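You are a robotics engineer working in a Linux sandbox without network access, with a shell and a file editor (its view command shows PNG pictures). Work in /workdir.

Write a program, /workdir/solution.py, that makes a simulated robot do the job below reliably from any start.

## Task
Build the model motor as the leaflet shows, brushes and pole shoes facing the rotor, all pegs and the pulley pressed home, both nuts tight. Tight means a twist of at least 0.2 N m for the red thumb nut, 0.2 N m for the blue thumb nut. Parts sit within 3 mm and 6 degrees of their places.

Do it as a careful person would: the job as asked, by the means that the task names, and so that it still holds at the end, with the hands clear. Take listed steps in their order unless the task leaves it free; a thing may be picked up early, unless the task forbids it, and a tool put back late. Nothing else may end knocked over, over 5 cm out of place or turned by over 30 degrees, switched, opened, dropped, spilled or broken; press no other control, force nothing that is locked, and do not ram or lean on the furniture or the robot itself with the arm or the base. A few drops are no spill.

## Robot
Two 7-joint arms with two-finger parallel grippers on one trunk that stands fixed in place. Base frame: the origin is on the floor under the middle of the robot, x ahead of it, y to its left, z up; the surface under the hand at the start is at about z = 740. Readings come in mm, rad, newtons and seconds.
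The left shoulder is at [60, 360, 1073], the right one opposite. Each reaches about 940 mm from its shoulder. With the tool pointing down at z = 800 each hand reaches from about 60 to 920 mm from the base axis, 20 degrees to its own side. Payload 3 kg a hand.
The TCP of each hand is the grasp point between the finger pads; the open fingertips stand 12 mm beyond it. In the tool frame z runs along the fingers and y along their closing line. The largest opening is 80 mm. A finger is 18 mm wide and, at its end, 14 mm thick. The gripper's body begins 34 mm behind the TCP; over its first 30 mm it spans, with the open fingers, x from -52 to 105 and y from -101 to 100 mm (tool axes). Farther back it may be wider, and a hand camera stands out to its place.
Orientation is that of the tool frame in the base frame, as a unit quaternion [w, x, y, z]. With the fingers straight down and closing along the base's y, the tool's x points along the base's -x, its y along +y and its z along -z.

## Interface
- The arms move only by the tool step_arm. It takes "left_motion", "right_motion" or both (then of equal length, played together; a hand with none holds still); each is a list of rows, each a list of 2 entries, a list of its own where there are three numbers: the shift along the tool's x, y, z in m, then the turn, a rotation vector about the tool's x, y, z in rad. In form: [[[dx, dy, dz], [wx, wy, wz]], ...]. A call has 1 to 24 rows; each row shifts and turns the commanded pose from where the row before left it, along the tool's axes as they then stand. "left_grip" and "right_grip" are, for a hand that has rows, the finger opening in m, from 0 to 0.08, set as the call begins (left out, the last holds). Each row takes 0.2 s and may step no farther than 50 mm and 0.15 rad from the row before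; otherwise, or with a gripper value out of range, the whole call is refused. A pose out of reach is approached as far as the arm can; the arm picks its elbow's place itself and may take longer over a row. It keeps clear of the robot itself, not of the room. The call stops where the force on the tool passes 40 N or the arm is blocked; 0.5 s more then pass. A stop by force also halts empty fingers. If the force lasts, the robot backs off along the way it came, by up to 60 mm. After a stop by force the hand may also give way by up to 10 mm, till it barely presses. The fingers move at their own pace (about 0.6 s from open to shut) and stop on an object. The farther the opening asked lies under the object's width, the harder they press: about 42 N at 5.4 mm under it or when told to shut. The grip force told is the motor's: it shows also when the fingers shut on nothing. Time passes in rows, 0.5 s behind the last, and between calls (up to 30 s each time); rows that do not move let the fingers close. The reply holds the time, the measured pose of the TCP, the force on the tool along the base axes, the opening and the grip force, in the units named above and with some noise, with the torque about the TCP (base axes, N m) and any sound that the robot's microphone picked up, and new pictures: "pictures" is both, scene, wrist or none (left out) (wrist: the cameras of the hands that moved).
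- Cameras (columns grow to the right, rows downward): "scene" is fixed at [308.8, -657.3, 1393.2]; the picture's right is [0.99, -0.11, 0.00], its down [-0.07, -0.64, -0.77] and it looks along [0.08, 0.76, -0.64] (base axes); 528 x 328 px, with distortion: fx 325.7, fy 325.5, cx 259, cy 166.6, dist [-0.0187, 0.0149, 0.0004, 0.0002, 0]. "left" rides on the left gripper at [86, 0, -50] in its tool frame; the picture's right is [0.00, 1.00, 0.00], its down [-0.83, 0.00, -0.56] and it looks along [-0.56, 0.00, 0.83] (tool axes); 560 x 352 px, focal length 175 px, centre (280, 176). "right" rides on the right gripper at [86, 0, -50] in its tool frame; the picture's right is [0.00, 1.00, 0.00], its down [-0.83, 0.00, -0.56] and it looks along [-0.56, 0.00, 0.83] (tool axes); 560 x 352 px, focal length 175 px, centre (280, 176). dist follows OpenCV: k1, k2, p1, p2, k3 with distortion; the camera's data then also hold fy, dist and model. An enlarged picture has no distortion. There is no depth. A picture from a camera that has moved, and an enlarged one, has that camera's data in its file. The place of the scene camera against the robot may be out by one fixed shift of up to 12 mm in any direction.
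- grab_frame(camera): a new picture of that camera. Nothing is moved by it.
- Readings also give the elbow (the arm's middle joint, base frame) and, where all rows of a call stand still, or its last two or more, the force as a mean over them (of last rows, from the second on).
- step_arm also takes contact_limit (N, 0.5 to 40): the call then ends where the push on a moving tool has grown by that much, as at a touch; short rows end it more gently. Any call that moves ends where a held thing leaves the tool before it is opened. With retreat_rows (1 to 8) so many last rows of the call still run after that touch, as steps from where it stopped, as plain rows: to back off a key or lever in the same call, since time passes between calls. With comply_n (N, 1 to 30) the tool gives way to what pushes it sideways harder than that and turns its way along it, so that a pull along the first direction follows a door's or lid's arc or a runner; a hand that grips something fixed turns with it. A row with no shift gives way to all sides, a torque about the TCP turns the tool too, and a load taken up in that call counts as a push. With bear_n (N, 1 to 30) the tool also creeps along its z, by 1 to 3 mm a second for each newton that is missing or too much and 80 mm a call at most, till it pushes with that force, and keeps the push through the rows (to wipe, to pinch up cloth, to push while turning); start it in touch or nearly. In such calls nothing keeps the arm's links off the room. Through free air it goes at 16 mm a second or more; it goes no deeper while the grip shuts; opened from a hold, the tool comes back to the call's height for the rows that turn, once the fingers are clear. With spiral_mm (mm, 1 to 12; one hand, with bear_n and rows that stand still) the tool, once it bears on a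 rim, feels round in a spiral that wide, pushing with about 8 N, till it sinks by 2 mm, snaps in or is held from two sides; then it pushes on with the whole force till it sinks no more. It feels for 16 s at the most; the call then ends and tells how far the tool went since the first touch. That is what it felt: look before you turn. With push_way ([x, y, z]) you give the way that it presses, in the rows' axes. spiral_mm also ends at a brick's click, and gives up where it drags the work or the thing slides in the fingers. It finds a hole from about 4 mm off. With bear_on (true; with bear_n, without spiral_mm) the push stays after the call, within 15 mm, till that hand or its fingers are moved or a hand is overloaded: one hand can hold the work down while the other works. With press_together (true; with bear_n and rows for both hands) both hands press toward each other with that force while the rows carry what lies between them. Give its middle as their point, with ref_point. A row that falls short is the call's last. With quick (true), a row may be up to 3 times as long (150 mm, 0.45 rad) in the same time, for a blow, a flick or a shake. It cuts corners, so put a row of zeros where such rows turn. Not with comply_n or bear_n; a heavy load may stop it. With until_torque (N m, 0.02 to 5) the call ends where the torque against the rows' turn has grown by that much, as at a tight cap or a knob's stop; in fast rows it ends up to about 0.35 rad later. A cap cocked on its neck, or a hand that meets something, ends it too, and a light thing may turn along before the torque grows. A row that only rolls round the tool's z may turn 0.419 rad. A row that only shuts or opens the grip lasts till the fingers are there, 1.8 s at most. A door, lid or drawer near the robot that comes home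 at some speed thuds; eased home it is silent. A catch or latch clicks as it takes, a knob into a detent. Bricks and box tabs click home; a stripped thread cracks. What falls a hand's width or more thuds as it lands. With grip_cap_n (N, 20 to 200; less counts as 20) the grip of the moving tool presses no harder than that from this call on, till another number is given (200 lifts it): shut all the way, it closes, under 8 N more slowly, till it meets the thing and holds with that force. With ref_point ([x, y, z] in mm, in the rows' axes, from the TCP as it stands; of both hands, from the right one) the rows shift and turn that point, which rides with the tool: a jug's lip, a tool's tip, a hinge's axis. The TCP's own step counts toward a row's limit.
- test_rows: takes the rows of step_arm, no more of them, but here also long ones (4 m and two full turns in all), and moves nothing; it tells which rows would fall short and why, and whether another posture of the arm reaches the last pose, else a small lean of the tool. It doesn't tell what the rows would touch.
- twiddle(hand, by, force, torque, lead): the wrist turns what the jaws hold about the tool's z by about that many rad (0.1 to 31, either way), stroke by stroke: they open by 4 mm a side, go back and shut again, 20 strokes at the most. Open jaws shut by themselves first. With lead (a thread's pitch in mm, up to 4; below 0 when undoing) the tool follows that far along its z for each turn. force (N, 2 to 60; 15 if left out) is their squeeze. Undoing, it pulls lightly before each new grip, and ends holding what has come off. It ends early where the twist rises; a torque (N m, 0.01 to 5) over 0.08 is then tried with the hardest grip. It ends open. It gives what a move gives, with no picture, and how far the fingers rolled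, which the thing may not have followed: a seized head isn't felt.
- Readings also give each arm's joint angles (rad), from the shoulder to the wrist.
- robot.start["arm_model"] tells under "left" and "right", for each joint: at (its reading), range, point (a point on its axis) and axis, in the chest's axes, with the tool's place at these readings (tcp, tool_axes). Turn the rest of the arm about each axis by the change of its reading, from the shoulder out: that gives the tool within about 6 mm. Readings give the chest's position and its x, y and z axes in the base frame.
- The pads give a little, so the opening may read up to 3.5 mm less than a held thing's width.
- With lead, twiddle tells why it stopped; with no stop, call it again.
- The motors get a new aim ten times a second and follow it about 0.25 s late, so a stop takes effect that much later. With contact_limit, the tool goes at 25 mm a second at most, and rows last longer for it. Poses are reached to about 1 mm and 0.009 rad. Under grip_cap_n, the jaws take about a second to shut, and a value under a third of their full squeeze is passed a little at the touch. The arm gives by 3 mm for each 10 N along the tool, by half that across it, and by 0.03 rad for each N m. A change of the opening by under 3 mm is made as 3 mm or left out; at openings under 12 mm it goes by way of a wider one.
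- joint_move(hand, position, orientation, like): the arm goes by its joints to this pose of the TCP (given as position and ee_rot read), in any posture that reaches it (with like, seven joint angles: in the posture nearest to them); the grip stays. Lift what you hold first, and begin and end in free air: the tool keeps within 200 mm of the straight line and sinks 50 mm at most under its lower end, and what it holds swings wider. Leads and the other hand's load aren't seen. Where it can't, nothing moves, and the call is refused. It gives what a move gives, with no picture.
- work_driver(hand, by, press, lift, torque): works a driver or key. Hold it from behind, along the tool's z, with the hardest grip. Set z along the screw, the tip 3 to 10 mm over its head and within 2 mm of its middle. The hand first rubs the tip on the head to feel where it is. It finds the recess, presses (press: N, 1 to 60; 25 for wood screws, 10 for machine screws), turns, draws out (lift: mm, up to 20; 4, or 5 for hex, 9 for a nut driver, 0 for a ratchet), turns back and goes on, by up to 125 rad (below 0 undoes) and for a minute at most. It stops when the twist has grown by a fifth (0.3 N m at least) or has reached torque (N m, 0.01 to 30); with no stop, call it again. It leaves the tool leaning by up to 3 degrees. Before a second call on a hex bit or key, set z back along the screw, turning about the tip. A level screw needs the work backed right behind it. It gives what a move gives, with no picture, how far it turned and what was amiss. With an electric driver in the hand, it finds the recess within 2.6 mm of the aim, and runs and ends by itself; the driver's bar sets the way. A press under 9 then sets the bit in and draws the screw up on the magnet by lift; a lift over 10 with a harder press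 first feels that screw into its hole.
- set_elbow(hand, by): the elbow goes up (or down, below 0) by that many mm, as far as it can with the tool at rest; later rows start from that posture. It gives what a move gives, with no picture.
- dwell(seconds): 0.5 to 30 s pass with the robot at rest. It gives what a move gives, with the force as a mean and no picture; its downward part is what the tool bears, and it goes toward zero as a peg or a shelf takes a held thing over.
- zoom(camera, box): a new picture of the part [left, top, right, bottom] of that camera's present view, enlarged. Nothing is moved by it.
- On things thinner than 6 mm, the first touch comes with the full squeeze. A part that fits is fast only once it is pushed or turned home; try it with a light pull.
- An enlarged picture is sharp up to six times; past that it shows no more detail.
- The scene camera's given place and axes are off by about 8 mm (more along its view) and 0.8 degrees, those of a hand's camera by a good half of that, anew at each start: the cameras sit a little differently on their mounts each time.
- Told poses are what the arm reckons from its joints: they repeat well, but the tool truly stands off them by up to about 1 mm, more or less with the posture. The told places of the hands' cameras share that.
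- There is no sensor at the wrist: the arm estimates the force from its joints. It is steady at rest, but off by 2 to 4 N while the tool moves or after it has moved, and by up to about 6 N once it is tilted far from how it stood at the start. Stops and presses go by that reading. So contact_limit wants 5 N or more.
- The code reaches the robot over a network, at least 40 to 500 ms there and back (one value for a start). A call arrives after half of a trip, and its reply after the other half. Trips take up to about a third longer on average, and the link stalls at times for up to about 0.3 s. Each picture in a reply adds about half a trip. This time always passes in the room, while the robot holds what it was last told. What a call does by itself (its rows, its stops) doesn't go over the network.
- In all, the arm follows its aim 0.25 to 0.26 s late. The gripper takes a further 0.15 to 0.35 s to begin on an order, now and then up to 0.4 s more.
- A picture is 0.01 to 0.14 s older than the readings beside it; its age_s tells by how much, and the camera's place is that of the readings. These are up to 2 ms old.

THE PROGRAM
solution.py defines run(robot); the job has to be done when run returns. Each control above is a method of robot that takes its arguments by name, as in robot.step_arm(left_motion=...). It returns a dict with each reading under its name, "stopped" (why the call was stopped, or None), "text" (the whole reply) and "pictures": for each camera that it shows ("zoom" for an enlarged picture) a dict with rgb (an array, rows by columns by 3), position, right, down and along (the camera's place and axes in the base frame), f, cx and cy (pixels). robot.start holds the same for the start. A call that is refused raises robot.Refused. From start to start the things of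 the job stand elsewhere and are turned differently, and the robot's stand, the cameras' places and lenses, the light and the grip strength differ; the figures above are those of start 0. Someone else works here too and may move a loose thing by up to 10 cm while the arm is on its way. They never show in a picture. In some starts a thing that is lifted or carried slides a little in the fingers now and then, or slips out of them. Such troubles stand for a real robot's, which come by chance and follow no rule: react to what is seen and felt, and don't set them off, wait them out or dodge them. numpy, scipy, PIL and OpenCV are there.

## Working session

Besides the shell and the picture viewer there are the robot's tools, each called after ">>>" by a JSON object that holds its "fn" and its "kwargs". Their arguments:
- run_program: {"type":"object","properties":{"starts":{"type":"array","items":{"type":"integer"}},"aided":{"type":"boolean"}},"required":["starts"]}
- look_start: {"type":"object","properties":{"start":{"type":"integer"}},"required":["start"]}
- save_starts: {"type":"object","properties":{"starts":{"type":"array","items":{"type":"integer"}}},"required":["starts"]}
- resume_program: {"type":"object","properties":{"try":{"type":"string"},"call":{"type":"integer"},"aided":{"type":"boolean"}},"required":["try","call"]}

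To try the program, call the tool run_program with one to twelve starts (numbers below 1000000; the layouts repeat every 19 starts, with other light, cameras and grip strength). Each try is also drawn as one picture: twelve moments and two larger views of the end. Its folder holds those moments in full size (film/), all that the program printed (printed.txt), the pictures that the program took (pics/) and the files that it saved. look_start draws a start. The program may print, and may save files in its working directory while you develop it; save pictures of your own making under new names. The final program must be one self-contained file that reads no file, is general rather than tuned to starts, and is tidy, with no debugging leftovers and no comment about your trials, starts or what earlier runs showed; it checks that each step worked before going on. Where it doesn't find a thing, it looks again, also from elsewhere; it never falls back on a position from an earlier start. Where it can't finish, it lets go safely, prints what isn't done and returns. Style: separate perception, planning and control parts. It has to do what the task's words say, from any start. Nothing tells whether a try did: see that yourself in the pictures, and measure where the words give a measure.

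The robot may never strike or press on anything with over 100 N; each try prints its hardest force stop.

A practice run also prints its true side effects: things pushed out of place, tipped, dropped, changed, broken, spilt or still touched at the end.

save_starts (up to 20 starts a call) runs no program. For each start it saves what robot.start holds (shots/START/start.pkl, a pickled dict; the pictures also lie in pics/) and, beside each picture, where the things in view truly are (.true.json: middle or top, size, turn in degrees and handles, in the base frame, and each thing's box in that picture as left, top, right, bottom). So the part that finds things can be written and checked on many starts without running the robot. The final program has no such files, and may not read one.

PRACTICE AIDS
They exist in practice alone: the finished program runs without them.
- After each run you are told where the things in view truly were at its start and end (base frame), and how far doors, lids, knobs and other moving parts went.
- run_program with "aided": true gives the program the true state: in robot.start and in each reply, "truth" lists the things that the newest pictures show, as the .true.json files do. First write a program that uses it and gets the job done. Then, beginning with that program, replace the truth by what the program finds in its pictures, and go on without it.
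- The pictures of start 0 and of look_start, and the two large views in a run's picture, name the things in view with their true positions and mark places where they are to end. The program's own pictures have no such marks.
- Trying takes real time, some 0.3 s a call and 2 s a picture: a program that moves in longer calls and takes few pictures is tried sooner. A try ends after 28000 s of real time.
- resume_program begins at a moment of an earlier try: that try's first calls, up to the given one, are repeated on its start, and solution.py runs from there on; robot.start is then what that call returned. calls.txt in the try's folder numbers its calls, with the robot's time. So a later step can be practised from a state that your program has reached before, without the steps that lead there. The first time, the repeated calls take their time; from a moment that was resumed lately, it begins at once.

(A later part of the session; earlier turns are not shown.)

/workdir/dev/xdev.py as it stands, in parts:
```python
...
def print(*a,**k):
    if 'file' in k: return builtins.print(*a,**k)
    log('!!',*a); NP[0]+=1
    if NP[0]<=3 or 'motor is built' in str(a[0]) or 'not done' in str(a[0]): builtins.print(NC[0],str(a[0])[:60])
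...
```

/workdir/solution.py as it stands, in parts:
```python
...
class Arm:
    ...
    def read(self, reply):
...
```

```bash
cd /workdir && cat dev/cfg.txt && ls src dev runs | head -150 && wc -l src/*
```

```text
dict(attempts=6,resume='034_start42/ck6',hook='h1.py',stop=6)
dev:
build.py
cal1.py
cal2.py
cal3.py
cfg.txt
common.py
dbg.py
det.py
dims.py
dry.py
ed.py
ev.py
explore.py
h1.py
kin.py
lg
odd.py
off.py
pl.py
quiet.md
rep.py
srch.py
sv.py
t.py
tile.py
tl.py
truth.py
x1.py
x2.py
xdev.py
xlib.py

runs:
002_start1
003_start0
004_start0
005_start0
006_start0
007_start0
008_start0
008_start14
008_start6
009_start0
010_start0
011_start1
011_start13
011_start14
011_start16
011_start4
012_start0
013_start0
014_start0
015_start0
016_start0
017_start0
018_start0
019_start0
020_start0
021_start0
022_start0
023_start0
024_start0
025_start0
026_start0
027_start1
027_start13
027_start14
027_start16
027_start17
027_start2
027_start3
027_start4
027_start5
027_start6
027_start7
027_start9
028_start16
029_start16
030_start0
031_start20
031_start23
031_start24
031_start25
031_start26
031_start27
031_start28
031_start29
031_start30
031_start31
032_start32
032_start33
032_start34
032_start35
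032_start36
032_start37
032_start38
032_start39
032_start40
032_start41
033_start40
034_start42
034_start43
034_start44
034_start45
034_start46
034_start47
034_start48
034_start49
034_start50
034_start53
035_start42
036_start42
037_start42
038_start42

src:
a_geometry.py
b_kit.py
c_vision.py
d_search.py
e_kinematics.py
f_planner.py
g_arm.py
h_mover.py
i_lookout.py
j_fitter.py
k_job.py
   241 src/a_geometry.py
   288 src/b_kit.py
   220 src/c_vision.py
   306 src/d_search.py
    89 src/e_kinematics.py
   652 src/f_planner.py
   173 src/g_arm.py
   116 src/h_mover.py
   343 src/i_lookout.py
   274 src/j_fitter.py
   170 src/k_job.py
  2872 total
```

```bash
cd /workdir && cat src/k_job.py && cat dev/xdev.py && cat dev/build.py
```

```text
# ======================================================================================
# The job
# ======================================================================================

ATTEMPTS = 8
HOME = 1.5
SKEWS = (-10, -5, 5, 10)


class Job:
    """Mounts the parts in the order of the leaflet."""

    def __init__(self, robot):
        self.scene = Scene()
        self.mover = Mover(robot, self.scene)
        self.planner = self.mover.planner
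        self.lookout = Lookout(self.scene, self.mover)
        self.fitter = Fitter(self.scene, self.mover, self.lookout)

    def loaded_arm(self):
        return next((arm for arm in self.mover.arms.values() if arm.load), None)

    def put_aside(self, part, depth=3):
        """Lays a part elsewhere or, if no hand can take it where it lies, does something about that."""
        planner, fitter = self.planner, self.fitter
        other = planner.blocker(part, False) if depth else None
        if other is None:
            if stop := planner.lifting(part) or planner.lifting(part, SKEWS):
                return fitter.lay_down(fitter.pick(part, stop))
            if drag := planner.dragging(part):
                return fitter.drag(part, *drag)
            other = depth and (planner.hindrance(part, planner.lifting) or planner.hindrance(part, planner.dragging))
        if not other:
            self.lookout.reconsider(part)
            raise Trouble(f"no hand can take the {part.name}")
        return self.put_aside(other, depth - 1)

    def get_ready(self, part=None):
        """Empties the hands of anything but the part, and makes sure of the base's place."""
        self.lookout.locate(self.scene.base)
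        arm = self.loaded_arm()
        if arm and arm.load.part is not part:
            self.fitter.lay_down(arm)

    def clear_ground(self):
        """Moves the parts that the growing motor would shut in."""
        for part in self.scene.parts:
            for _ in range(6):
                try:
                    self.get_ready()
                    if part.last_seen is not None:
                        self.lookout.locate(part)
                    if part.frame is None or not self.planner.gets_shut_in(part):
                        break
                    self.put_aside(part)
                except Trouble as trouble:
                    print(trouble)

    def fetch(self, part):
        """Clears the way for a part, rights it if need be, and picks it up."""
        planner, fitter = self.planner, self.fitter
        for _ in range(5):
            self.lookout.locate(part)
            if other := planner.blocker(part):
                self.put_aside(other)
            elif stop := planner.picking(part):
                return fitter.pick(part, stop)
            elif other := planner.hindrance(part, planner.picking):
                self.put_aside(other)
            elif stop := planner.righting(part):
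                fitter.lay_down(fitter.pick(part, stop), righted=True)
            else:
                self.put_aside(part)
        raise Trouble(f"the way for the {part.name} is not clear")

    def deliver(self, arm):
        """Brings a held part home, by way of the other hand if need be."""
        part = arm.load.part
        for _ in range(7):
            if arm.load.in_doubt:
                break
            stop = self.planner.placing(part, arm.side, arm.load.grasp)
            stops = None if stop else self.planner.handover(part, arm.side, arm.load.grasp)
            if stop:
                if self.fitter.bring_home(arm, stop):
                    return arm
            elif stops:
                arm = self.fitter.hand_over(arm, *stops)
            else:
                break
        self.fitter.lay_down(arm)
        raise Trouble(f"the {part.name} has to be taken afresh")

    def attempt(self, part):
        """One go at a part from whatever state it is in. True if it is home."""
        self.get_ready(part)
        arm = self.loaded_arm()
        if arm is None:
            self.lookout.locate(part)
        if arm is None and self.scene.standing_out(part) is not None:
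            arm = self.fitter.finish_again(part)
        else:
            arm = self.deliver(arm or self.fetch(part))
        proud = self.lookout.check_seating(arm, part)
        if proud is None and self.scene.standing_out(part) is not None:
            part.forget()
        if proud is None:
            raise Trouble(f"the {part.name} is not on its seat")
        return proud < HOME if part.fit == "loose" else part.fast and proud < HOME + 1

    def mount(self, part):
        self.planner.shunned.clear()
        for _ in range(ATTEMPTS):
            try:
                part.mounted = self.attempt(part)
            except Displaced as trouble:
                print(trouble)
                self.scene.forget_motor()
            except Trouble as trouble:
                print(trouble)
            if part.mounted:
                return True
        return False

    def go_over(self, part):
        """Looks again at a part that was home, and counts it as not mounted if it has risen since."""
        part.mounted = False
        for _ in range(3):
            try:
                self.get_ready()
                part.mounted = part.fast = self.lookout.is_flush(part)
                return
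            except Trouble as trouble:
                print(trouble)

    def build(self):
        self.lookout.first_survey()
        self.clear_ground()
        while part := next((part for part in self.scene.parts if not part.mounted), None):
            if not self.mount(part):
                return
            for other in part.levers:
                self.go_over(other)

    def wind_up(self):
        """Leaves nothing in the hands, and takes them clear of the work."""
        for arm in self.mover.arms.values():
            for step in (self.fitter.lay_down, self.fitter.set_down):
                with contextlib.suppress(Trouble):
                    if arm.load:
                        step(arm)
        for arm in self.mover.arms.values():
            with contextlib.suppress(Trouble):
                self.mover.park(arm)

    def run(self):
        try:
            self.build()
        except Trouble as trouble:
            print(trouble)
        finally:
            self.wind_up()
            left_over = [part.name for part in self.scene.parts if not part.mounted]
            print("not done: " + ", ".join(left_over) if left_over else "the motor is built")


def run(robot):
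    Job(robot).run()
# ---- development wrapper: logging, overlays, checkpoints ----
import pickle, os, time, glob, traceback, builtins
from PIL import Image
np.set_printoptions(precision=2,suppress=True,linewidth=220)
LOG=open('log.txt','w',buffering=1)
def log(*a): print(*a,file=LOG)
CFG=eval(open('/workdir/dev/cfg.txt').read())
NC=[0]; NP=[0]; JOB=[None]; TRUTH={}
def rel(a,b):
    d=inverse(a)@b; return f'{np.round(d[:3,3],1)}{np.round(np.degrees(vector_of(d[:3,:3])),1)}'
def wrel(a,b,shape):
    return f'{np.round(carry(b,shape.middle)-carry(a,shape.middle),1)}{np.round(np.degrees(vector_of(b[:3,:3]@a[:3,:3].T)),1)}'
def print(*a,**k):
    if 'file' in k: return builtins.print(*a,**k)
    log('!!',*a); NP[0]+=1
    if NP[0]<=3 or 'motor is built' in str(a[0]) or 'not done' in str(a[0]): builtins.print(NC[0],str(a[0])[:60])
class Proxy:
    def __init__(s,r,start): s.r=r; s.start=start; s.Refused=r.Refused
    def __getattr__(s,n):
        f=getattr(s.r,n)
        def g(**k):
            try: r=f(**k)
            except s.Refused as e: NC[0]+=1; log(NC[0],n,'REFUSED',str(e)[:40],JOB[0].mover.arms[k.get('hand','left')].joints,np.array(k.get('like',0)),np.array(k.get('position',0))); raise
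            NC[0]+=1
            for t in r.get('truth',[]) or []: TRUTH[t['name']]=t
            if n not in('zoom','grab_frame','dwell'):
                h=k.get('hand') or ('left' if 'left_motion' in k else 'right')
                o={a:(np.round(b,3).tolist() if a!='hand' else b) for a,b in k.items() if a not in('left_motion','right_motion','hand','like','orientation','position')}
                ex=[l for l in r['text'].split('\n') if l and not l.startswith(('left','right','chest','clock','stopped','stops so far'))]
                log(f" {NC[0]} {r['clock']} {n[:4]} {h[0]}",' '.join(f'{a[:12]}={b}' for a,b in o.items()),np.array(r[h+'_position']),'F',np.array(r[h+'_contact_force']),'w',r[h+'_gripper_width'],(r['stopped'] or '').replace('stopped in ','').replace(' (the readings are from after the stop); the commanded pose is now the measured one','').replace(' (right hand)','').replace(' (left hand)','').replace('the force on the tool changed by as much as was asked; the commanded pose now lies on the row','TOUCH@@').split('@@')[0][:130],*[e[:400] for e in ex])
            return r
        return g
def save_view(v,items,tag):
    im=v.rgb.copy()
    for shape,frame in items:
        idx=shape.edges_seen_from(carry(inverse(frame),v.camera[:3,3]))
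        P=carry(frame,shape.edge_points[idx]); P=P[v.shows(P,[i for i in items if i[0] is not shape])]
        for u,w in v.project(P): cv2.circle(im,(int(round(u*16)),int(round(w*16))),10,(255,0,255),-1,cv2.LINE_AA,4)
    Image.fromarray(im).save(f'v{NC[0]:04d}_{tag}.jpg',quality=90)
    if CFG.get('keep'): pickle.dump(({'rgb':v.rgb,'f':v.focal,'cx':v.centre[0]+.5,'cy':v.centre[1]+.5},v.tool,v.camera,[f for _,f in items]),open(f'v{NC[0]:04d}_{tag}.pkl','wb'))
LAST=[None]; PREV=[]
def wrap_(cls,name,fn):
    old=getattr(cls,name)
    setattr(cls,name,lambda self,*a,**k: fn(old,self,*a,**k))
def _pic(old,self,*a):
    LAST[:]=[old(self,*a)]; PREV[:]=[*PREV[-1:],LAST[0]]; return LAST[0]
wrap_(Arm,'picture',_pic)
def _cl(old,self,arm,part,views,*a):
    f=part.frame; r=old(self,arm,part,views,*a); s=edge_support(part.shape,views[-1:],part.frame,self.scene.bodies(part))
    log(f'  look {NC[0]} {r} sup {s[0]:.2f}/{s[1]:.0f}',wrel(f,part.frame,part.shape)); save_view(views[-1],[part.body],'look'); return r
wrap_(Lookout,'close_look',_cl)
def _ld(old,self,arm):
    g=arm.load.grasp.tool; p=arm.load.part
    try: r=old(self,arm)
    except Trouble:
        if p.frame is not None: save_view(LAST[0],[p.body],'load')
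        raise
    F=LAST[0].tool@inverse(arm.load.grasp.tool); s=edge_support(p.shape,LAST,F,self.scene.bodies(p)); d=inverse(arm.load.grasp.tool)@g
    log(f'  load {NC[0]} slid={r} sup {s[0]:.2f}/{s[1]:.0f}',rel(np.eye(4),d)); save_view(LAST[0],[(p.shape,F)],'load'); return r
wrap_(Lookout,'check_load',_ld)
def _mo(old,self,arm,part,views):
    f=self.scene.base.frame; r=old(self,arm,part,views); m=self.scene.motor(); s=edge_support(m.shape,LAST,m.frame,[part.body])
    log(f'  motor {NC[0]} {r} sup {s[0]:.2f}/{s[1]:.0f}',rel(f@part.seat,m.frame@part.seat),m.frame[:3,3]); save_view(LAST[0],[m.body,part.body],'motor'); return r
wrap_(Lookout,'check_motor',_mo)
def _se(old,self,arm,part):
    f=self.scene.base.frame; p0=part.frame; r=old(self,arm,part); m=self.scene.motor(); s=edge_support(part.shape,PREV[:1],part.frame,[m.body]); s2=edge_support(m.shape,LAST,m.frame,[part.body])
    log(f'  seat {NC[0]} proud={r if r is None else round(r,2)} sup {s[0]:.2f} {s2[0]:.2f} base',rel(f,m.frame),'felt',np.round(carry(inverse(f@part.seat),carry(p0,part.shape.middle))-part.shape.middle,1)); save_view(PREV[0],[m.body,part.body],'seat'); return r
wrap_(Lookout,'measure_seating',_se)
def desc(st): return st and f"{st.side[0]} w{st.grasp.width} tcp{np.round(st.grasp.tool[:3,3],0)} tilt{tilt_of(st.tool):.0f} str{st.cost:.1f} at{np.round(st.tool[:3,3])}"
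for _n in('picking','placing','laying','handover','dragging','regripping'):
    def _pl(old,self,*a,_n=_n):
        t=time.time(); r=old(self,*a); log(f'  {_n} {a[0].name} {time.time()-t:.0f}s',[desc(x) for x in r] if isinstance(r,list) else (desc(r[0]),wrel(r[0].tool,r[1],a[0].shape)) if isinstance(r,tuple) else desc(r))
        if r is None and _n!='placing': pickle.dump(state(JOB[0]),open(f'none{NC[0]}.pkl','wb'))
        return r
    wrap_(Planner,_n,_pl)
def _way(old,self,side,joints,target,goal,*a):
    r=old(self,side,joints,target,goal,*a)
    if r is None or r[0]>110 or len(r[1])>3: log('  way',r and (r[0],len(r[1])),joints,goal)
    return r
wrap_(Planner,'way',_way)
_fm=fit_mount
def fit_mount(*a):
    r=_fm(*a); log(f'  mount {r[0]:.2f}',rel(NOMINAL_MOUNT,r[1]),r[2][:3,3],round(np.degrees(np.arctan2(r[2][1,0],r[2][0,0])),1)); return r
_tb=Fitter.twist_borne
def _tb2(arm,way):
    r=_tb(arm,way); log('  twist',round(r,2),arm.moment); return r
Fitter.twist_borne=staticmethod(_tb2)
_find=find
def find(thing,*a):
    r=_find(thing,*a); log(f'  find {thing.name} {r[0]:.2f}',r[1] is not None and (np.round(carry(r[1],thing.shape.middle)),r[1][2,:3])); return r
def state(job):
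    sc=job.scene
    return dict(n=NC[0],frames=[t.frame for t in [sc.base,*sc.holders,*sc.parts]],mounted=[p.mounted for p in sc.parts],fix=[(f.name,f.frame) for f in sc.fixtures],
      arms={s:(a.mount,a.aim) for s,a in job.mover.arms.items()},start=START[0])
def restore(sc,st):
    for t,f in zip([sc.base,*sc.holders,*sc.parts],st['frames']): t.frame=f
    for p,m in zip(sc.parts,st['mounted']): p.mounted=m
    sc.fixtures=[Thing(n,globals()[n.replace(' ','_')+'_shape'](),[],[],f) for n,f in st['fix']]
class Halt(Exception): pass
def _mount(old,self,part):
    k=self.scene.parts.index(part); pickle.dump(state(self),open(f'ck{k}.pkl','wb')); log(f'== {k} {part.name} call {NC[0]}')
    if k>=CFG.get('stop',99): raise Halt
    return old(self,part)
wrap_(Job,'mount',_mount)
def _cg(old,self):
    pickle.dump(state(self),open('ck_s.pkl','wb')); log(f'== surveyed call {NC[0]}')
    if CFG.get('stop')==-1: raise Halt
    return old(self)
wrap_(Job,'clear_ground',_cg)
START=[None]
def run(robot):
    global ATTEMPTS
    ATTEMPTS=CFG.get('attempts',ATTEMPTS)
    st=CFG.get('resume') and pickle.load(open('/workdir/runs/'+CFG['resume']+'.pkl','rb'))
    START[0]=st['start'] if st else {**robot.start,'pictures':{k:{'rgb':np.broadcast_to(np.uint8(0),v['rgb'].shape),'f':v['f']} for k,v in robot.start['pictures'].items()}}
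    global job
    job=JOB[0]=Job(Proxy(robot,START[0]))
    globals()["st"]=st
    if st:
        NC[0]=CFG.get('call',st['n']); restore(job.scene,st); r=robot.dwell(seconds=.5); NC[0]+=1
        for s,a in job.mover.arms.items(): a.read(r); a.mount,a.aim=st['arms'][s]
        job.lookout.first_survey=lambda:None
        if not CFG.get('clear'): job.clear_ground=lambda:None
    if 'hook' in CFG: exec(open('/workdir/dev/'+CFG['hook']).read(),globals())
    try: job.run()
    except Halt: pass
    except Exception: log(traceback.format_exc()); builtins.print(traceback.format_exc()[-500:])
    pickle.dump(state(job),open('ck_end.pkl','wb')); log('== end',NC[0],time.process_time())
import sys,glob,os
"""build.py [upto-letter] [extra files]: concatenates src into solution.py"""
upto=sys.argv[1] if len(sys.argv)>1 else 'z'
s=''.join(open(f).read() for f in sorted(glob.glob('/workdir/src/*.py')) if os.path.basename(f)[0]<=upto)
for f in sys.argv[2:]: s+='\n\n'+open('/workdir/dev/'+f).read()
compile(s,'solution.py','exec')
open('/workdir/solution.py','w').write(s)
print(len(s.splitlines()),'lines')
```

```bash
cd /workdir && echo "dict(attempts=6)" > dev/cfg.txt && python3 dev/build.py z && python3 - <<'E'
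import ast,re,collections
src=open('/workdir/solution.py').read()
t=ast.parse(src)
names=[]
for n in ast.walk(t):
    if isinstance(n,(ast.FunctionDef,ast.ClassDef)): names.append(n.name)
for n in t.body:
    if isinstance(n,ast.Assign):
        for x in n.targets:
            for y in ast.walk(x):
                if isinstance(y,ast.Name): names.append(y.id)
    if isinstance(n,(ast.Import,ast.ImportFrom)):
        names+= [a.asname or a.name for a in n.names]
used=collections.Counter()
for n in ast.walk(t):
    if isinstance(n,ast.Name) and isinstance(n.ctx,ast.Load): used[n.id]+=1
    if isinstance(n,ast.Attribute): used[n.attr]+=1
print([n for n in set(names) if not used[n] and not n.startswith('__')])
E
cp -r src tmp/src_039; python3 dev/build.py z xdev.py; free -m; ps aux --sort=-%mem | head -5
```

```text
2872 lines
['wrap', 'heading', 'on_level']
3002 lines
               total        used        free      shared  buff/cache   available
Mem:            3984         389        3470          13         372        3595
Swap:              0           0           0
USER       PID %CPU %MEM    VSZ   RSS TTY      STAT START   TIME COMMAND
root         1  0.4  0.3  66368 14476 ?        S<Ll 01:50   2:36 /process_api --firecracker-init --addr 0.0.0.0:2024 --max-ws-buffer-size 32768 --block-local-connections --log-vsock-port 5002 --control-vsock-port 5001 --listen-vsock-port 2024 --tcp-readiness-only --auth-required
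agent     8572  0.0  0.1   7112  4236 ?        R    12:24   0:00 ps aux --sort=-%mem
agent      444  0.0  0.0   6112  3628 ?        Ss   01:50   0:00 bash /dev/fd/3
```

>>> {"fn": "run_program", "kwargs": {"starts": [51,52,54,55,56,57,58,59,60,61]}}

```text
start 51: the program ran to its end; ended at 1603 s after 896 calls; force stops 0; side effects: none; picture: runs/039_start51/film.png
truly, at the start (base frame, mm): motor rotor middle [311.0, -64.0, 770.0], turned -162.0 degrees; field coil middle [340.0, 67.0, 753.0], turned 96.0 degrees; field coil middle [553.0, 1.0, 753.0], turned 99.0 degrees; steel bridge middle [413.0, 322.0, 745.0], turned 175.0 degrees; black bearing post middle [516.0, 319.0, 747.0], turned 175.0 degrees; white bearing post middle [583.0, -239.0, 747.0], turned -85.0 degrees; black bearing cap middle [328.0, 291.0, 747.0], turned 9.0 degrees; white bearing cap middle [289.0, -301.0, 747.0], turned -66.0 degrees; orange pulley middle [357.0, -394.0, 762.0], turned -175.0 degrees; yellow brush holder middle [295.0, 161.0, 747.0], turned -75.0 degrees; green brush holder middle [588.0, -159.0, 747.0], turned 23.0 degrees; red pole shoe middle [467.0, 60.0, 772.0], turned 0.0 degrees; blue pole shoe middle [530.0, -394.0, 753.0], turned -160.0 degrees; red thumb nut middle [669.0, 167.0, 747.0], turned 69.0 degrees; blue thumb nut middle [302.0, -238.0, 747.0], turned 24.0 degrees; motor leaflet middle [766.0, -93.0, 873.0], turned -101.0 degrees
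truly, at the end (base frame, mm): motor rotor middle [450.0, -47.0, 798.0], turned 180.0 degrees; field coil middle [483.0, -59.0, 832.0], turned -90.0 degrees; field coil middle [418.0, -58.0, 832.0], turned 41.0 degrees; steel bridge middle [451.0, -59.0, 851.0], turned -90.0 degrees; black bearing post middle [450.0, 25.0, 775.0], turned 90.0 degrees; white bearing post middle [450.0, -107.0, 775.0], turned -90.0 degrees; black bearing cap middle [450.0, 25.0, 806.0], turned -90.0 degrees; white bearing cap middle [450.0, -107.0, 806.0], turned 90.0 degrees; orange pulley middle [450.0, -130.0, 798.0], turned 0.0 degrees; yellow brush holder middle [422.0, -11.0, 779.0], turned -90.0 degrees; green brush holder middle [478.0, -11.0, 779.0], turned -90.0 degrees; red pole shoe middle [421.0, -58.0, 807.0], turned -90.0 degrees; blue pole shoe middle [479.0, -59.0, 806.0], turned -90.0 degrees; red thumb nut middle [417.0, -58.0, 863.0], turned 46.0 degrees; blue thumb nut middle [483.0, -59.0, 863.0], turned -68.0 degrees; pocket meter middle [435.0, -590.0, 748.0], turned -85.0 degrees
662 the first coil is not where it was seen
896 the motor is built

start 52: the program ran to its end; ended at 1598 s after 859 calls; force stops 0; side effects: none; picture: runs/039_start52/film.png
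truly, at the start (base frame, mm): motor rotor middle [374.0, -114.0, 770.0], turned -177.0 degrees; field coil middle [347.0, 199.0, 753.0], turned 11.0 degrees; field coil middle [637.0, -168.0, 753.0], turned 67.0 degrees; steel bridge middle [447.0, 209.0, 745.0], turned -88.0 degrees; black bearing post middle [607.0, 217.0, 747.0], turned 58.0 degrees; white bearing post middle [486.0, -218.0, 756.0], turned -90.0 degrees; black bearing cap middle [647.0, 60.0, 747.0], turned 45.0 degrees; white bearing cap middle [644.0, -66.0, 747.0], turned 135.0 degrees; orange pulley middle [551.0, -445.0, 762.0], turned 167.0 degrees; yellow brush holder middle [350.0, 325.0, 747.0], turned 71.0 degrees; green brush holder middle [381.0, -268.0, 747.0], turned 98.0 degrees; red pole shoe middle [589.0, 326.0, 755.0], turned -65.0 degrees; blue pole shoe middle [612.0, -240.0, 753.0], turned 32.0 degrees; red thumb nut middle [347.0, 28.0, 747.0], turned 95.0 degrees; blue thumb nut middle [303.0, -118.0, 747.0], turned 11.0 degrees; motor leaflet middle [808.0, -88.0, 873.0], turned -84.0 degrees
truly, at the end (base frame, mm): motor rotor middle [500.0, -96.0, 798.0], turned -180.0 degrees; field coil middle [533.0, -107.0, 832.0], turned 161.0 degrees; field coil middle [467.0, -106.0, 832.0], turned 107.0 degrees; steel bridge middle [501.0, -107.0, 851.0], turned -92.0 degrees; black bearing post middle [500.0, -22.0, 775.0], turned 90.0 degrees; white bearing post middle [500.0, -154.0, 775.0], turned -90.0 degrees; black bearing cap middle [500.0, -22.0, 806.0], turned -90.0 degrees; white bearing cap middle [500.0, -154.0, 806.0], turned 90.0 degrees; orange pulley middle [500.0, -178.0, 798.0], turned 180.0 degrees; yellow brush holder middle [472.0, -58.0, 779.0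], turned -90.0 degrees; green brush holder middle [528.0, -58.0, 779.0], turned -90.0 degrees; red pole shoe middle [471.0, -106.0, 806.0], turned -90.0 degrees; blue pole shoe middle [529.0, -107.0, 807.0], turned -90.0 degrees; red thumb nut middle [467.0, -106.0, 863.0], turned -99.0 degrees; blue thumb nut middle [533.0, -107.0, 863.0], turned -75.0 degrees; pocket meter middle [485.0, -640.0, 748.0], turned -85.0 degrees
373 the yellow brush holder has moved
859 the motor is built

start 54: the program ran to its end; ended at 1834 s after 945 calls; force stops 0; side effects: none; picture: runs/039_start54/film.png
truly, at the start (base frame, mm): motor rotor middle [465.0, -61.0, 770.0], turned 179.0 degrees; field coil middle [487.0, 157.0, 753.0], turned 46.0 degrees; field coil middle [429.0, -215.0, 753.0], turned 100.0 degrees; steel bridge middle [561.0, 255.0, 745.0], turned 72.0 degrees; black bearing post middle [641.0, 22.0, 751.0], turned -90.0 degrees; white bearing post middle [484.0, -305.0, 747.0], turned 149.0 degrees; black bearing cap middle [575.0, 233.0, 756.0], turned -108.0 degrees; white bearing cap middle [634.0, -414.0, 747.0], turned -164.0 degrees; orange pulley middle [500.0, -435.0, 762.0], turned 156.0 degrees; yellow brush holder middle [689.0, -47.0, 747.0], turned -92.0 degrees; green brush holder middle [573.0, -229.0, 747.0], turned -86.0 degrees; red pole shoe middle [754.0, -25.0, 755.0], turned 149.0 degrees; blue pole shoe middle [729.0, -390.0, 753.0], turned -61.0 degrees; red thumb nut middle [746.0, 132.0, 747.0], turned -85.0 degrees; blue thumb nut middle [480.0, -503.0, 747.0], turned 175.0 degrees; motor parts holder middle [625.0, -305.0, 750.0], turned -90.0 degrees
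truly, at the end (base frame, mm): motor rotor middle [600.0, -98.0, 798.0], turned 180.0 degrees; field coil middle [567.0, -109.0, 832.0], turned -169.0 degrees; field coil middle [633.0, -110.0, 832.0], turned 51.0 degrees; steel bridge middle [600.0, -109.0, 851.0], turned 88.0 degrees; black bearing post middle [600.0, -25.0, 775.0], turned -90.0 degrees; white bearing post middle [600.0, -157.0, 775.0], turned 90.0 degrees; black bearing cap middle [600.0, -25.0, 806.0], turned -90.0 degrees; white bearing cap middle [600.0, -157.0, 806.0], turned 90.0 degrees; orange pulley middle [600.0, -181.0, 798.0], turned 180.0 degrees; yellow brush holder middle [572.0, -61.0, 779.0], turned -90.0 degrees; green brush holder middle [628.0, -61.0, 779.0], turned -90.0 degrees; red pole shoe middle [571.0, -109.0, 807.0], turned -90.0 degrees; blue pole shoe middle [629.0, -109.0, 807.0], turned -90.0 degrees; red thumb nut middle [567.0, -109.0, 863.0], turned 79.0 degrees; blue thumb nut middle [633.0, -109.0, 863.0], turned 168.0 degrees; pocket meter middle [585.0, -640.0, 748.0], turned -85.0 degrees
945 the motor is built

start 55: the program ran to its end; ended at 1603 s after 901 calls; force stops 0; side effects: none; picture: runs/039_start55/film.png
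truly, at the start (base frame, mm): motor rotor middle [326.0, -134.0, 770.0], turned 178.0 degrees; field coil middle [340.0, 258.0, 753.0], turned -143.0 degrees; field coil middle [412.0, -363.0, 753.0], turned 174.0 degrees; steel bridge middle [462.0, 165.0, 745.0], turned 51.0 degrees; black bearing post middle [636.0, 114.0, 747.0], turned -167.0 degrees; white bearing post middle [331.0, -320.0, 747.0], turned -53.0 degrees; black bearing cap middle [393.0, -28.0, 747.0], turned -121.0 degrees; white bearing cap middle [304.0, -424.0, 747.0], turned -154.0 degrees; orange pulley middle [404.0, -461.0, 762.0], turned -157.0 degrees; yellow brush holder middle [617.0, -142.0, 747.0], turned 125.0 degrees; green brush holder middle [547.0, -474.0, 747.0], turned -64.0 degrees; red pole shoe middle [336.0, 36.0, 755.0], turned 66.0 degrees; blue pole shoe middle [617.0, -56.0, 753.0], turned 31.0 degrees; red thumb nut middle [354.0, 109.0, 747.0], turned 117.0 degrees; blue thumb nut middle [642.0, -336.0, 747.0], turned -119.0 degrees; motor parts holder middle [525.0, -355.0, 750.0], turned -90.0 degrees
truly, at the end (base frame, mm): motor rotor middle [500.0, -146.0, 798.0], turned 180.0 degrees; field coil middle [467.0, -157.0, 832.0], turned 83.0 degrees; field coil middle [532.0, -157.0, 832.0], turned -56.0 degrees; steel bridge middle [500.0, -157.0, 851.0], turned 90.0 degrees; black bearing post middle [500.0, -74.0, 775.0], turned -90.0 degrees; white bearing post middle [500.0, -206.0, 775.0], turned -90.0 degrees; black bearing cap middle [500.0, -74.0, 806.0], turned -90.0 degrees; white bearing cap middle [500.0, -206.0, 806.0], turned 90.0 degrees; orange pulley middle [500.0, -229.0, 798.0], turned 180.0 degrees; yellow brush holder middle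 [472.0, -109.0, 779.0], turned -90.0 degrees; green brush holder middle [528.0, -110.0, 779.0], turned -90.0 degrees; red pole shoe middle [471.0, -157.0, 807.0], turned -90.0 degrees; blue pole shoe middle [529.0, -158.0, 807.0], turned -90.0 degrees; red thumb nut middle [467.0, -157.0, 863.0], turned -77.0 degrees; blue thumb nut middle [532.0, -158.0, 863.0], turned -144.0 degrees; pocket meter middle [485.0, -690.0, 748.0], turned -85.0 degrees
388 the pulley has to be taken afresh
513 the green brush holder has moved
901 the motor is built

start 56: the program ran to its end; ended at 1713 s after 1004 calls; force stops 0; side effects: none; picture: runs/039_start56/film.png
truly, at the start (base frame, mm): motor rotor middle [349.0, 50.0, 770.0], turned 170.0 degrees; field coil middle [358.0, 277.0, 753.0], turned -68.0 degrees; field coil middle [624.0, -309.0, 753.0], turned -74.0 degrees; steel bridge middle [569.0, 478.0, 745.0], turned 68.0 degrees; black bearing post middle [360.0, 411.0, 747.0], turned 154.0 degrees; white bearing post middle [363.0, -311.0, 747.0], turned -148.0 degrees; black bearing cap middle [597.0, -7.0, 747.0], turned -138.0 degrees; white bearing cap middle [613.0, 87.0, 747.0], turned 61.0 degrees; orange pulley middle [367.0, -139.0, 762.0], turned 162.0 degrees; yellow brush holder middle [694.0, 310.0, 747.0], turned -74.0 degrees; green brush holder middle [315.0, -236.0, 747.0], turned 11.0 degrees; red pole shoe middle [439.0, 355.0, 755.0], turned -177.0 degrees; blue pole shoe middle [633.0, -138.0, 753.0], turned 175.0 degrees; red thumb nut middle [335.0, 213.0, 747.0], turned 94.0 degrees; blue thumb nut middle [405.0, -217.0, 747.0], turned -73.0 degrees; motor parts holder middle [525.0, -155.0, 750.0], turned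 -90.0 degrees
truly, at the end (base frame, mm): motor rotor middle [501.0, 53.0, 798.0], turned -180.0 degrees; field coil middle [533.0, 42.0, 832.0], turned 142.0 degrees; field coil middle [467.0, 42.0, 832.0], turned -113.0 degrees; steel bridge middle [501.0, 41.0, 851.0], turned -90.0 degrees; black bearing post middle [500.0, 125.0, 775.0], turned 90.0 degrees; white bearing post middle [501.0, -7.0, 775.0], turned -90.0 degrees; black bearing cap middle [500.0, 125.0, 806.0], turned -90.0 degrees; white bearing cap middle [500.0, -7.0, 805.0], turned 90.0 degrees; orange pulley middle [501.0, -30.0, 798.0], turned 172.0 degrees; yellow brush holder middle [473.0, 89.0, 779.0], turned -90.0 degrees; green brush holder middle [528.0, 90.0, 779.0], turned -90.0 degrees; red pole shoe middle [471.0, 41.0, 806.0], turned -90.0 degrees; blue pole shoe middle [529.0, 41.0, 806.0], turned -90.0 degrees; red thumb nut middle [467.0, 41.0, 863.0], turned -111.0 degrees; blue thumb nut middle [533.0, 41.0, 863.0], turned 110.0 degrees; yellow patch lead middle [426.0, 654.0, 742.0]
truly, parts that move: teal kit box front wall turns from 90 (shut) to 0 (open) degrees: -0 at the start, -0 to -0 on the way, -0 at the end
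102 the blue pole shoe could not be gripped as planned
130 the blue pole shoe could not be gripped as planned
158 the blue pole shoe could not be gripped as planned
1004 the motor is built

start 57: the program ran to its end; ended at 1789 s after 949 calls; force stops 1, the hardest at 41 N; side effects: none; picture: runs/039_start57/film.png
truly, at the start (base frame, mm): motor rotor middle [383.0, 22.0, 770.0], turned -179.0 degrees; field coil middle [411.0, 185.0, 753.0], turned -107.0 degrees; field coil middle [334.0, -107.0, 753.0], turned 161.0 degrees; steel bridge middle [667.0, 113.0, 745.0], turned -175.0 degrees; black bearing post middle [372.0, 328.0, 747.0], turned 15.0 degrees; white bearing post middle [344.0, -222.0, 747.0], turned 105.0 degrees; black bearing cap middle [308.0, 90.0, 747.0], turned 36.0 degrees; white bearing cap middle [416.0, -135.0, 747.0], turned -151.0 degrees; orange pulley middle [450.0, -249.0, 762.0], turned -173.0 degrees; yellow brush holder middle [474.0, 409.0, 747.0], turned 35.0 degrees; green brush holder middle [302.0, -33.0, 747.0], turned -156.0 degrees; red pole shoe middle [639.0, -42.0, 755.0], turned 118.0 degrees; blue pole shoe middle [600.0, 28.0, 753.0], turned 161.0 degrees; red thumb nut middle [347.0, 161.0, 747.0], turned -115.0 degrees; blue thumb nut middle [467.0, -314.0, 747.0], turned -96.0 degrees; motor parts holder middle [525.0, 255.0, 750.0], turned -90.0 degrees
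truly, at the end (base frame, mm): motor rotor middle [500.0, 53.0, 798.0], turned -180.0 degrees; field coil middle [468.0, 42.0, 832.0], turned -80.0 degrees; field coil middle [533.0, 42.0, 832.0], turned -136.0 degrees; steel bridge middle [501.0, 41.0, 851.0], turned 90.0 degrees; black bearing post middle [500.0, 126.0, 775.0], turned -90.0 degrees; white bearing post middle [501.0, -6.0, 775.0], turned 90.0 degrees; black bearing cap middle [500.0, 126.0, 806.0], turned -90.0 degrees; white bearing cap middle [501.0, -6.0, 806.0], turned 90.0 degrees; orange pulley middle [501.0, -30.0, 798.0], turned 180.0 degrees; yellow brush holder middle [472.0, 90.0, 780.0], turned -90.0 degrees; green brush holder middle [528.0, 90.0, 779.0], turned -90.0 degrees; red pole shoe middle [471.0, 42.0, 806.0], turned -90.0 degrees; blue pole shoe middle [529.0, 42.0, 807.0], turned -90.0 degrees; red thumb nut middle [467.0, 42.0, 863.0], turned -38.0 degrees; blue thumb nut middle [533.0, 42.0, 863.0], turned -122.0 degrees; yellow patch lead middle [426.0, 654.0, 742.0]
truly, parts that move: teal kit box front wall turns from 90 (shut) to 0 (open) degrees: -0 at the start, -0 to -0 on the way, -0 at the end
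949 the motor is built

start 58: the program ran to its end; ended at 1450 s after 844 calls; force stops 0; side effects: none; picture: runs/039_start58/film.png
truly, at the start (base frame, mm): motor rotor middle [339.0, 73.0, 770.0], turned -179.0 degrees; field coil middle [383.0, 305.0, 753.0], turned 84.0 degrees; field coil middle [466.0, -359.0, 753.0], turned -63.0 degrees; steel bridge middle [455.0, 365.0, 745.0], turned -86.0 degrees; black bearing post middle [558.0, 403.0, 747.0], turned 138.0 degrees; white bearing post middle [639.0, -37.0, 747.0], turned -66.0 degrees; black bearing cap middle [471.0, 390.0, 754.0], turned 94.0 degrees; white bearing cap middle [355.0, -96.0, 747.0], turned 4.0 degrees; orange pulley middle [475.0, -278.0, 762.0], turned 150.0 degrees; yellow brush holder middle [371.0, 490.0, 747.0], turned 6.0 degrees; green brush holder middle [380.0, -203.0, 747.0], turned 142.0 degrees; red pole shoe middle [637.0, 269.0, 755.0], turned -25.0 degrees; blue pole shoe middle [608.0, 116.0, 753.0], turned 30.0 degrees; red thumb nut middle [408.0, 219.0, 747.0], turned 114.0 degrees; blue thumb nut middle [335.0, -177.0, 747.0], turned 151.0 degrees; yellow patch lead middle [426.0, 654.0, 742.0]
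truly, at the end (base frame, mm): motor rotor middle [500.0, 54.0, 798.0], turned -180.0 degrees; field coil middle [467.0, 43.0, 832.0], turned 169.0 degrees; field coil middle [533.0, 43.0, 832.0], turned -174.0 degrees; steel bridge middle [501.0, 44.0, 851.0], turned -89.0 degrees; black bearing post middle [500.0, 127.0, 775.0], turned 90.0 degrees; white bearing post middle [501.0, -5.0, 775.0], turned -90.0 degrees; black bearing cap middle [500.0, 127.0, 806.0], turned -90.0 degrees; white bearing cap middle [501.0, -5.0, 805.0], turned 90.0 degrees; orange pulley middle [501.0, -29.0, 798.0], turned -180.0 degrees; yellow brush holder middle [472.0, 91.0, 779.0], turned -90.0 degrees; green brush holder middle [528.0, 91.0, 779.0], turned -90.0 degrees; red pole shoe middle [471.0, 43.0, 807.0], turned -90.0 degrees; blue pole shoe middle [529.0, 43.0, 806.0], turned -90.0 degrees; red thumb nut middle [467.0, 43.0, 863.0], turned 108.0 degrees; blue thumb nut middle [533.0, 43.0, 863.0], turned -178.0 degrees; yellow patch lead middle [426.0, 654.0, 742.0]
truly, parts that move: teal kit box front wall turns from 90 (shut) to 0 (open) degrees: -0 at the start, -0 to -0 on the way, -0 at the end
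844 the motor is built

start 59: the program ran to its end; ended at 1995 s after 990 calls; force stops 0; side effects: none; picture: runs/039_start59/film.png
truly, at the start (base frame, mm): motor rotor middle [288.0, -28.0, 770.0], turned -174.0 degrees; field coil middle [332.0, 151.0, 753.0], turned -85.0 degrees; field coil middle [361.0, -193.0, 753.0], turned -153.0 degrees; steel bridge middle [448.0, 294.0, 745.0], turned -14.0 degrees; black bearing post middle [585.0, 39.0, 747.0], turned 130.0 degrees; white bearing post middle [589.0, -199.0, 747.0], turned 8.0 degrees; black bearing cap middle [472.0, 280.0, 754.0], turned 3.0 degrees; white bearing cap middle [294.0, -317.0, 747.0], turned 108.0 degrees; orange pulley middle [514.0, -417.0, 762.0], turned 148.0 degrees; yellow brush holder middle [410.0, 89.0, 747.0], turned 76.0 degrees; green brush holder middle [248.0, -256.0, 747.0], turned 164.0 degrees; red pole shoe middle [314.0, 247.0, 755.0], turned 3.0 degrees; blue pole shoe middle [449.0, -335.0, 753.0], turned -91.0 degrees; red thumb nut middle [598.0, 140.0, 747.0], turned -141.0 degrees; blue thumb nut middle [572.0, -128.0, 747.0], turned -104.0 degrees; motor parts holder middle [475.0, 155.0, 750.0], turned -90.0 degrees
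truly, at the end (base frame, mm): motor rotor middle [450.0, -48.0, 798.0], turned 180.0 degrees; field coil middle [418.0, -60.0, 832.0], turned 16.0 degrees; field coil middle [482.0, -59.0, 832.0], turned -172.0 degrees; steel bridge middle [451.0, -60.0, 851.0], turned -91.0 degrees; black bearing post middle [450.0, 25.0, 775.0], turned -90.0 degrees; white bearing post middle [450.0, -107.0, 775.0], turned -90.0 degrees; black bearing cap middle [450.0, 25.0, 806.0], turned -90.0 degrees; white bearing cap middle [450.0, -107.0, 806.0], turned 90.0 degrees; orange pulley middle [450.0, -131.0, 798.0], turned 180.0 degrees; yellow brush holder middle [422.0, -11.0, 779.0], turned -90.0 degrees; red pole shoe middle [421.0, -60.0, 807.0], turned -90.0 degrees; blue pole shoe middle [479.0, -59.0, 807.0], turned -90.0 degrees; red thumb nut middle [417.0, -60.0, 863.0], turned -158.0 degrees; blue thumb nut middle [483.0, -59.0, 863.0], turned 103.0 degrees; pocket meter middle [435.0, -590.0, 748.0], turned -85.0 degrees; teal kit box inner wall middle [450.0, -670.0, 741.0], turned to 0.0 degrees (shut 90.0, open 0.0)
truly, parts that move: teal kit box inner wall turns from 90 (shut) to 0 (open) degrees: 0 at the start, 0 to 0 on the way, 0 at the end
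500 the yellow brush holder has to be taken afresh
990 the motor is built

start 60: the program ran to its end; ended at 1531 s after 865 calls; force stops 0; side effects: none; picture: runs/039_start60/film.png
truly, at the start (base frame, mm): motor rotor middle [367.0, 6.0, 770.0], turned 177.0 degrees; field coil middle [354.0, 154.0, 753.0], turned -178.0 degrees; field coil middle [378.0, -143.0, 753.0], turned 79.0 degrees; steel bridge middle [521.0, 333.0, 745.0], turned 120.0 degrees; black bearing post middle [670.0, 290.0, 747.0], turned 121.0 degrees; white bearing post middle [578.0, -307.0, 747.0], turned 67.0 degrees; black bearing cap middle [483.0, 341.0, 753.0], turned 120.0 degrees; white bearing cap middle [366.0, -310.0, 747.0], turned -48.0 degrees; orange pulley middle [457.0, -341.0, 762.0], turned -173.0 degrees; yellow brush holder middle [383.0, 240.0, 747.0], turned 34.0 degrees; green brush holder middle [407.0, -234.0, 747.0], turned 83.0 degrees; red pole shoe middle [640.0, -87.0, 755.0], turned -52.0 degrees; blue pole shoe middle [628.0, -192.0, 753.0], turned 161.0 degrees; red thumb nut middle [639.0, 120.0, 747.0], turned -156.0 degrees; blue thumb nut middle [460.0, -403.0, 747.0], turned -4.0 degrees; motor leaflet middle [786.0, 1.0, 873.0], turned -90.0 degrees
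truly, at the end (base frame, mm): motor rotor middle [500.0, 3.0, 798.0], turned 180.0 degrees; field coil middle [532.0, -9.0, 832.0], turned 116.0 degrees; field coil middle [467.0, -8.0, 832.0], turned -136.0 degrees; steel bridge middle [499.0, -9.0, 851.0], turned 89.0 degrees; black bearing post middle [500.0, 76.0, 775.0], turned -90.0 degrees; white bearing post middle [500.0, -56.0, 775.0], turned -90.0 degrees; black bearing cap middle [500.0, 76.0, 806.0], turned -90.0 degrees; white bearing cap middle [500.0, -56.0, 805.0], turned 90.0 degrees; orange pulley middle [499.0, -80.0, 798.0], turned 180.0 degrees; yellow brush holder middle [472.0, 40.0, 779.0], turned -90.0 degrees; green brush holder middle [528.0, 39.0, 779.0], turned -90.0 degrees; red pole shoe middle [471.0, -8.0, 807.0], turned -90.0 degrees; blue pole shoe middle [529.0, -9.0, 807.0], turned -90.0 degrees; red thumb nut middle [467.0, -8.0, 863.0], turned 20.0 degrees; blue thumb nut middle [532.0, -9.0, 863.0], turned -60.0 degrees; yellow patch lead middle [426.0, 604.0, 742.0]
truly, parts that move: teal kit box wall top turns from 90 (shut) to 0 (open) degrees: -0 at the start, -0 to -0 on the way, -0 at the end
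865 the motor is built

start 61: the program ran to its end; ended at 1829 s after 1127 calls; force stops 1, the hardest at 40 N; side effects: none; picture: runs/039_start61/film.png
truly, at the start (base frame, mm): motor rotor middle [340.0, -127.0, 770.0], turned -176.0 degrees; field coil middle [278.0, 4.0, 753.0], turned 162.0 degrees; field coil middle [355.0, -310.0, 753.0], turned 88.0 degrees; steel bridge middle [509.0, -25.0, 745.0], turned -87.0 degrees; black bearing post middle [310.0, 154.0, 747.0], turned -143.0 degrees; white bearing post middle [580.0, -534.0, 747.0], turned 131.0 degrees; black bearing cap middle [581.0, 122.0, 747.0], turned -177.0 degrees; white bearing cap middle [377.0, -546.0, 747.0], turned 84.0 degrees; orange pulley middle [395.0, -470.0, 762.0], turned -175.0 degrees; yellow brush holder middle [601.0, -26.0, 747.0], turned -143.0 degrees; green brush holder middle [292.0, -378.0, 747.0], turned -10.0 degrees; red pole shoe middle [503.0, 249.0, 755.0], turned 57.0 degrees; blue pole shoe middle [554.0, -82.0, 755.0], turned -16.0 degrees; blue thumb nut middle [619.0, -354.0, 747.0], turned 67.0 degrees; motor leaflet middle [755.0, -16.0, 873.0], turned -90.0 degrees; motor parts holder middle [475.0, 55.0, 750.0], turned -90.0 degrees
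truly, at the end (base frame, mm): motor rotor middle [451.0, -148.0, 798.0], turned -180.0 degrees; field coil middle [418.0, -160.0, 832.0], turned -56.0 degrees; field coil middle [484.0, -159.0, 832.0], turned -122.0 degrees; steel bridge middle [451.0, -160.0, 851.0], turned 92.0 degrees; black bearing post middle [450.0, -75.0, 775.0], turned -90.0 degrees; white bearing post middle [451.0, -207.0, 775.0], turned -90.0 degrees; black bearing cap middle [450.0, -75.0, 806.0], turned -90.0 degrees; white bearing cap middle [451.0, -207.0, 806.0], turned 90.0 degrees; orange pulley middle [451.0, -231.0, 798.0], turned -180.0 degrees; yellow brush holder middle [423.0, -112.0, 779.0], turned -90.0 degrees; green brush holder middle [479.0, -111.0, 779.0], turned -90.0 degrees; red pole shoe middle [421.0, -160.0, 806.0], turned -90.0 degrees; blue pole shoe middle [479.0, -159.0, 807.0], turned -90.0 degrees; red thumb nut middle [417.0, -160.0, 865.0], turned -94.0 degrees; blue thumb nut middle [483.0, -159.0, 863.0], turned 169.0 degrees; pocket meter middle [435.0, -690.0, 748.0], turned -85.0 degrees
truly, parts that move: teal kit box inner wall turns from 90 (shut) to 0 (open) degrees: 0 at the start, 0 to 0 on the way, 0 at the end; teal kit box wall top turns from 90 (shut) to 0 (open) degrees: -0 at the start, -0 to -0 on the way, -0 at the end
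167 no hand can take the bridge
175 the black post has moved
204 the black post has slipped out of the right hand
1127 the motor is built
```

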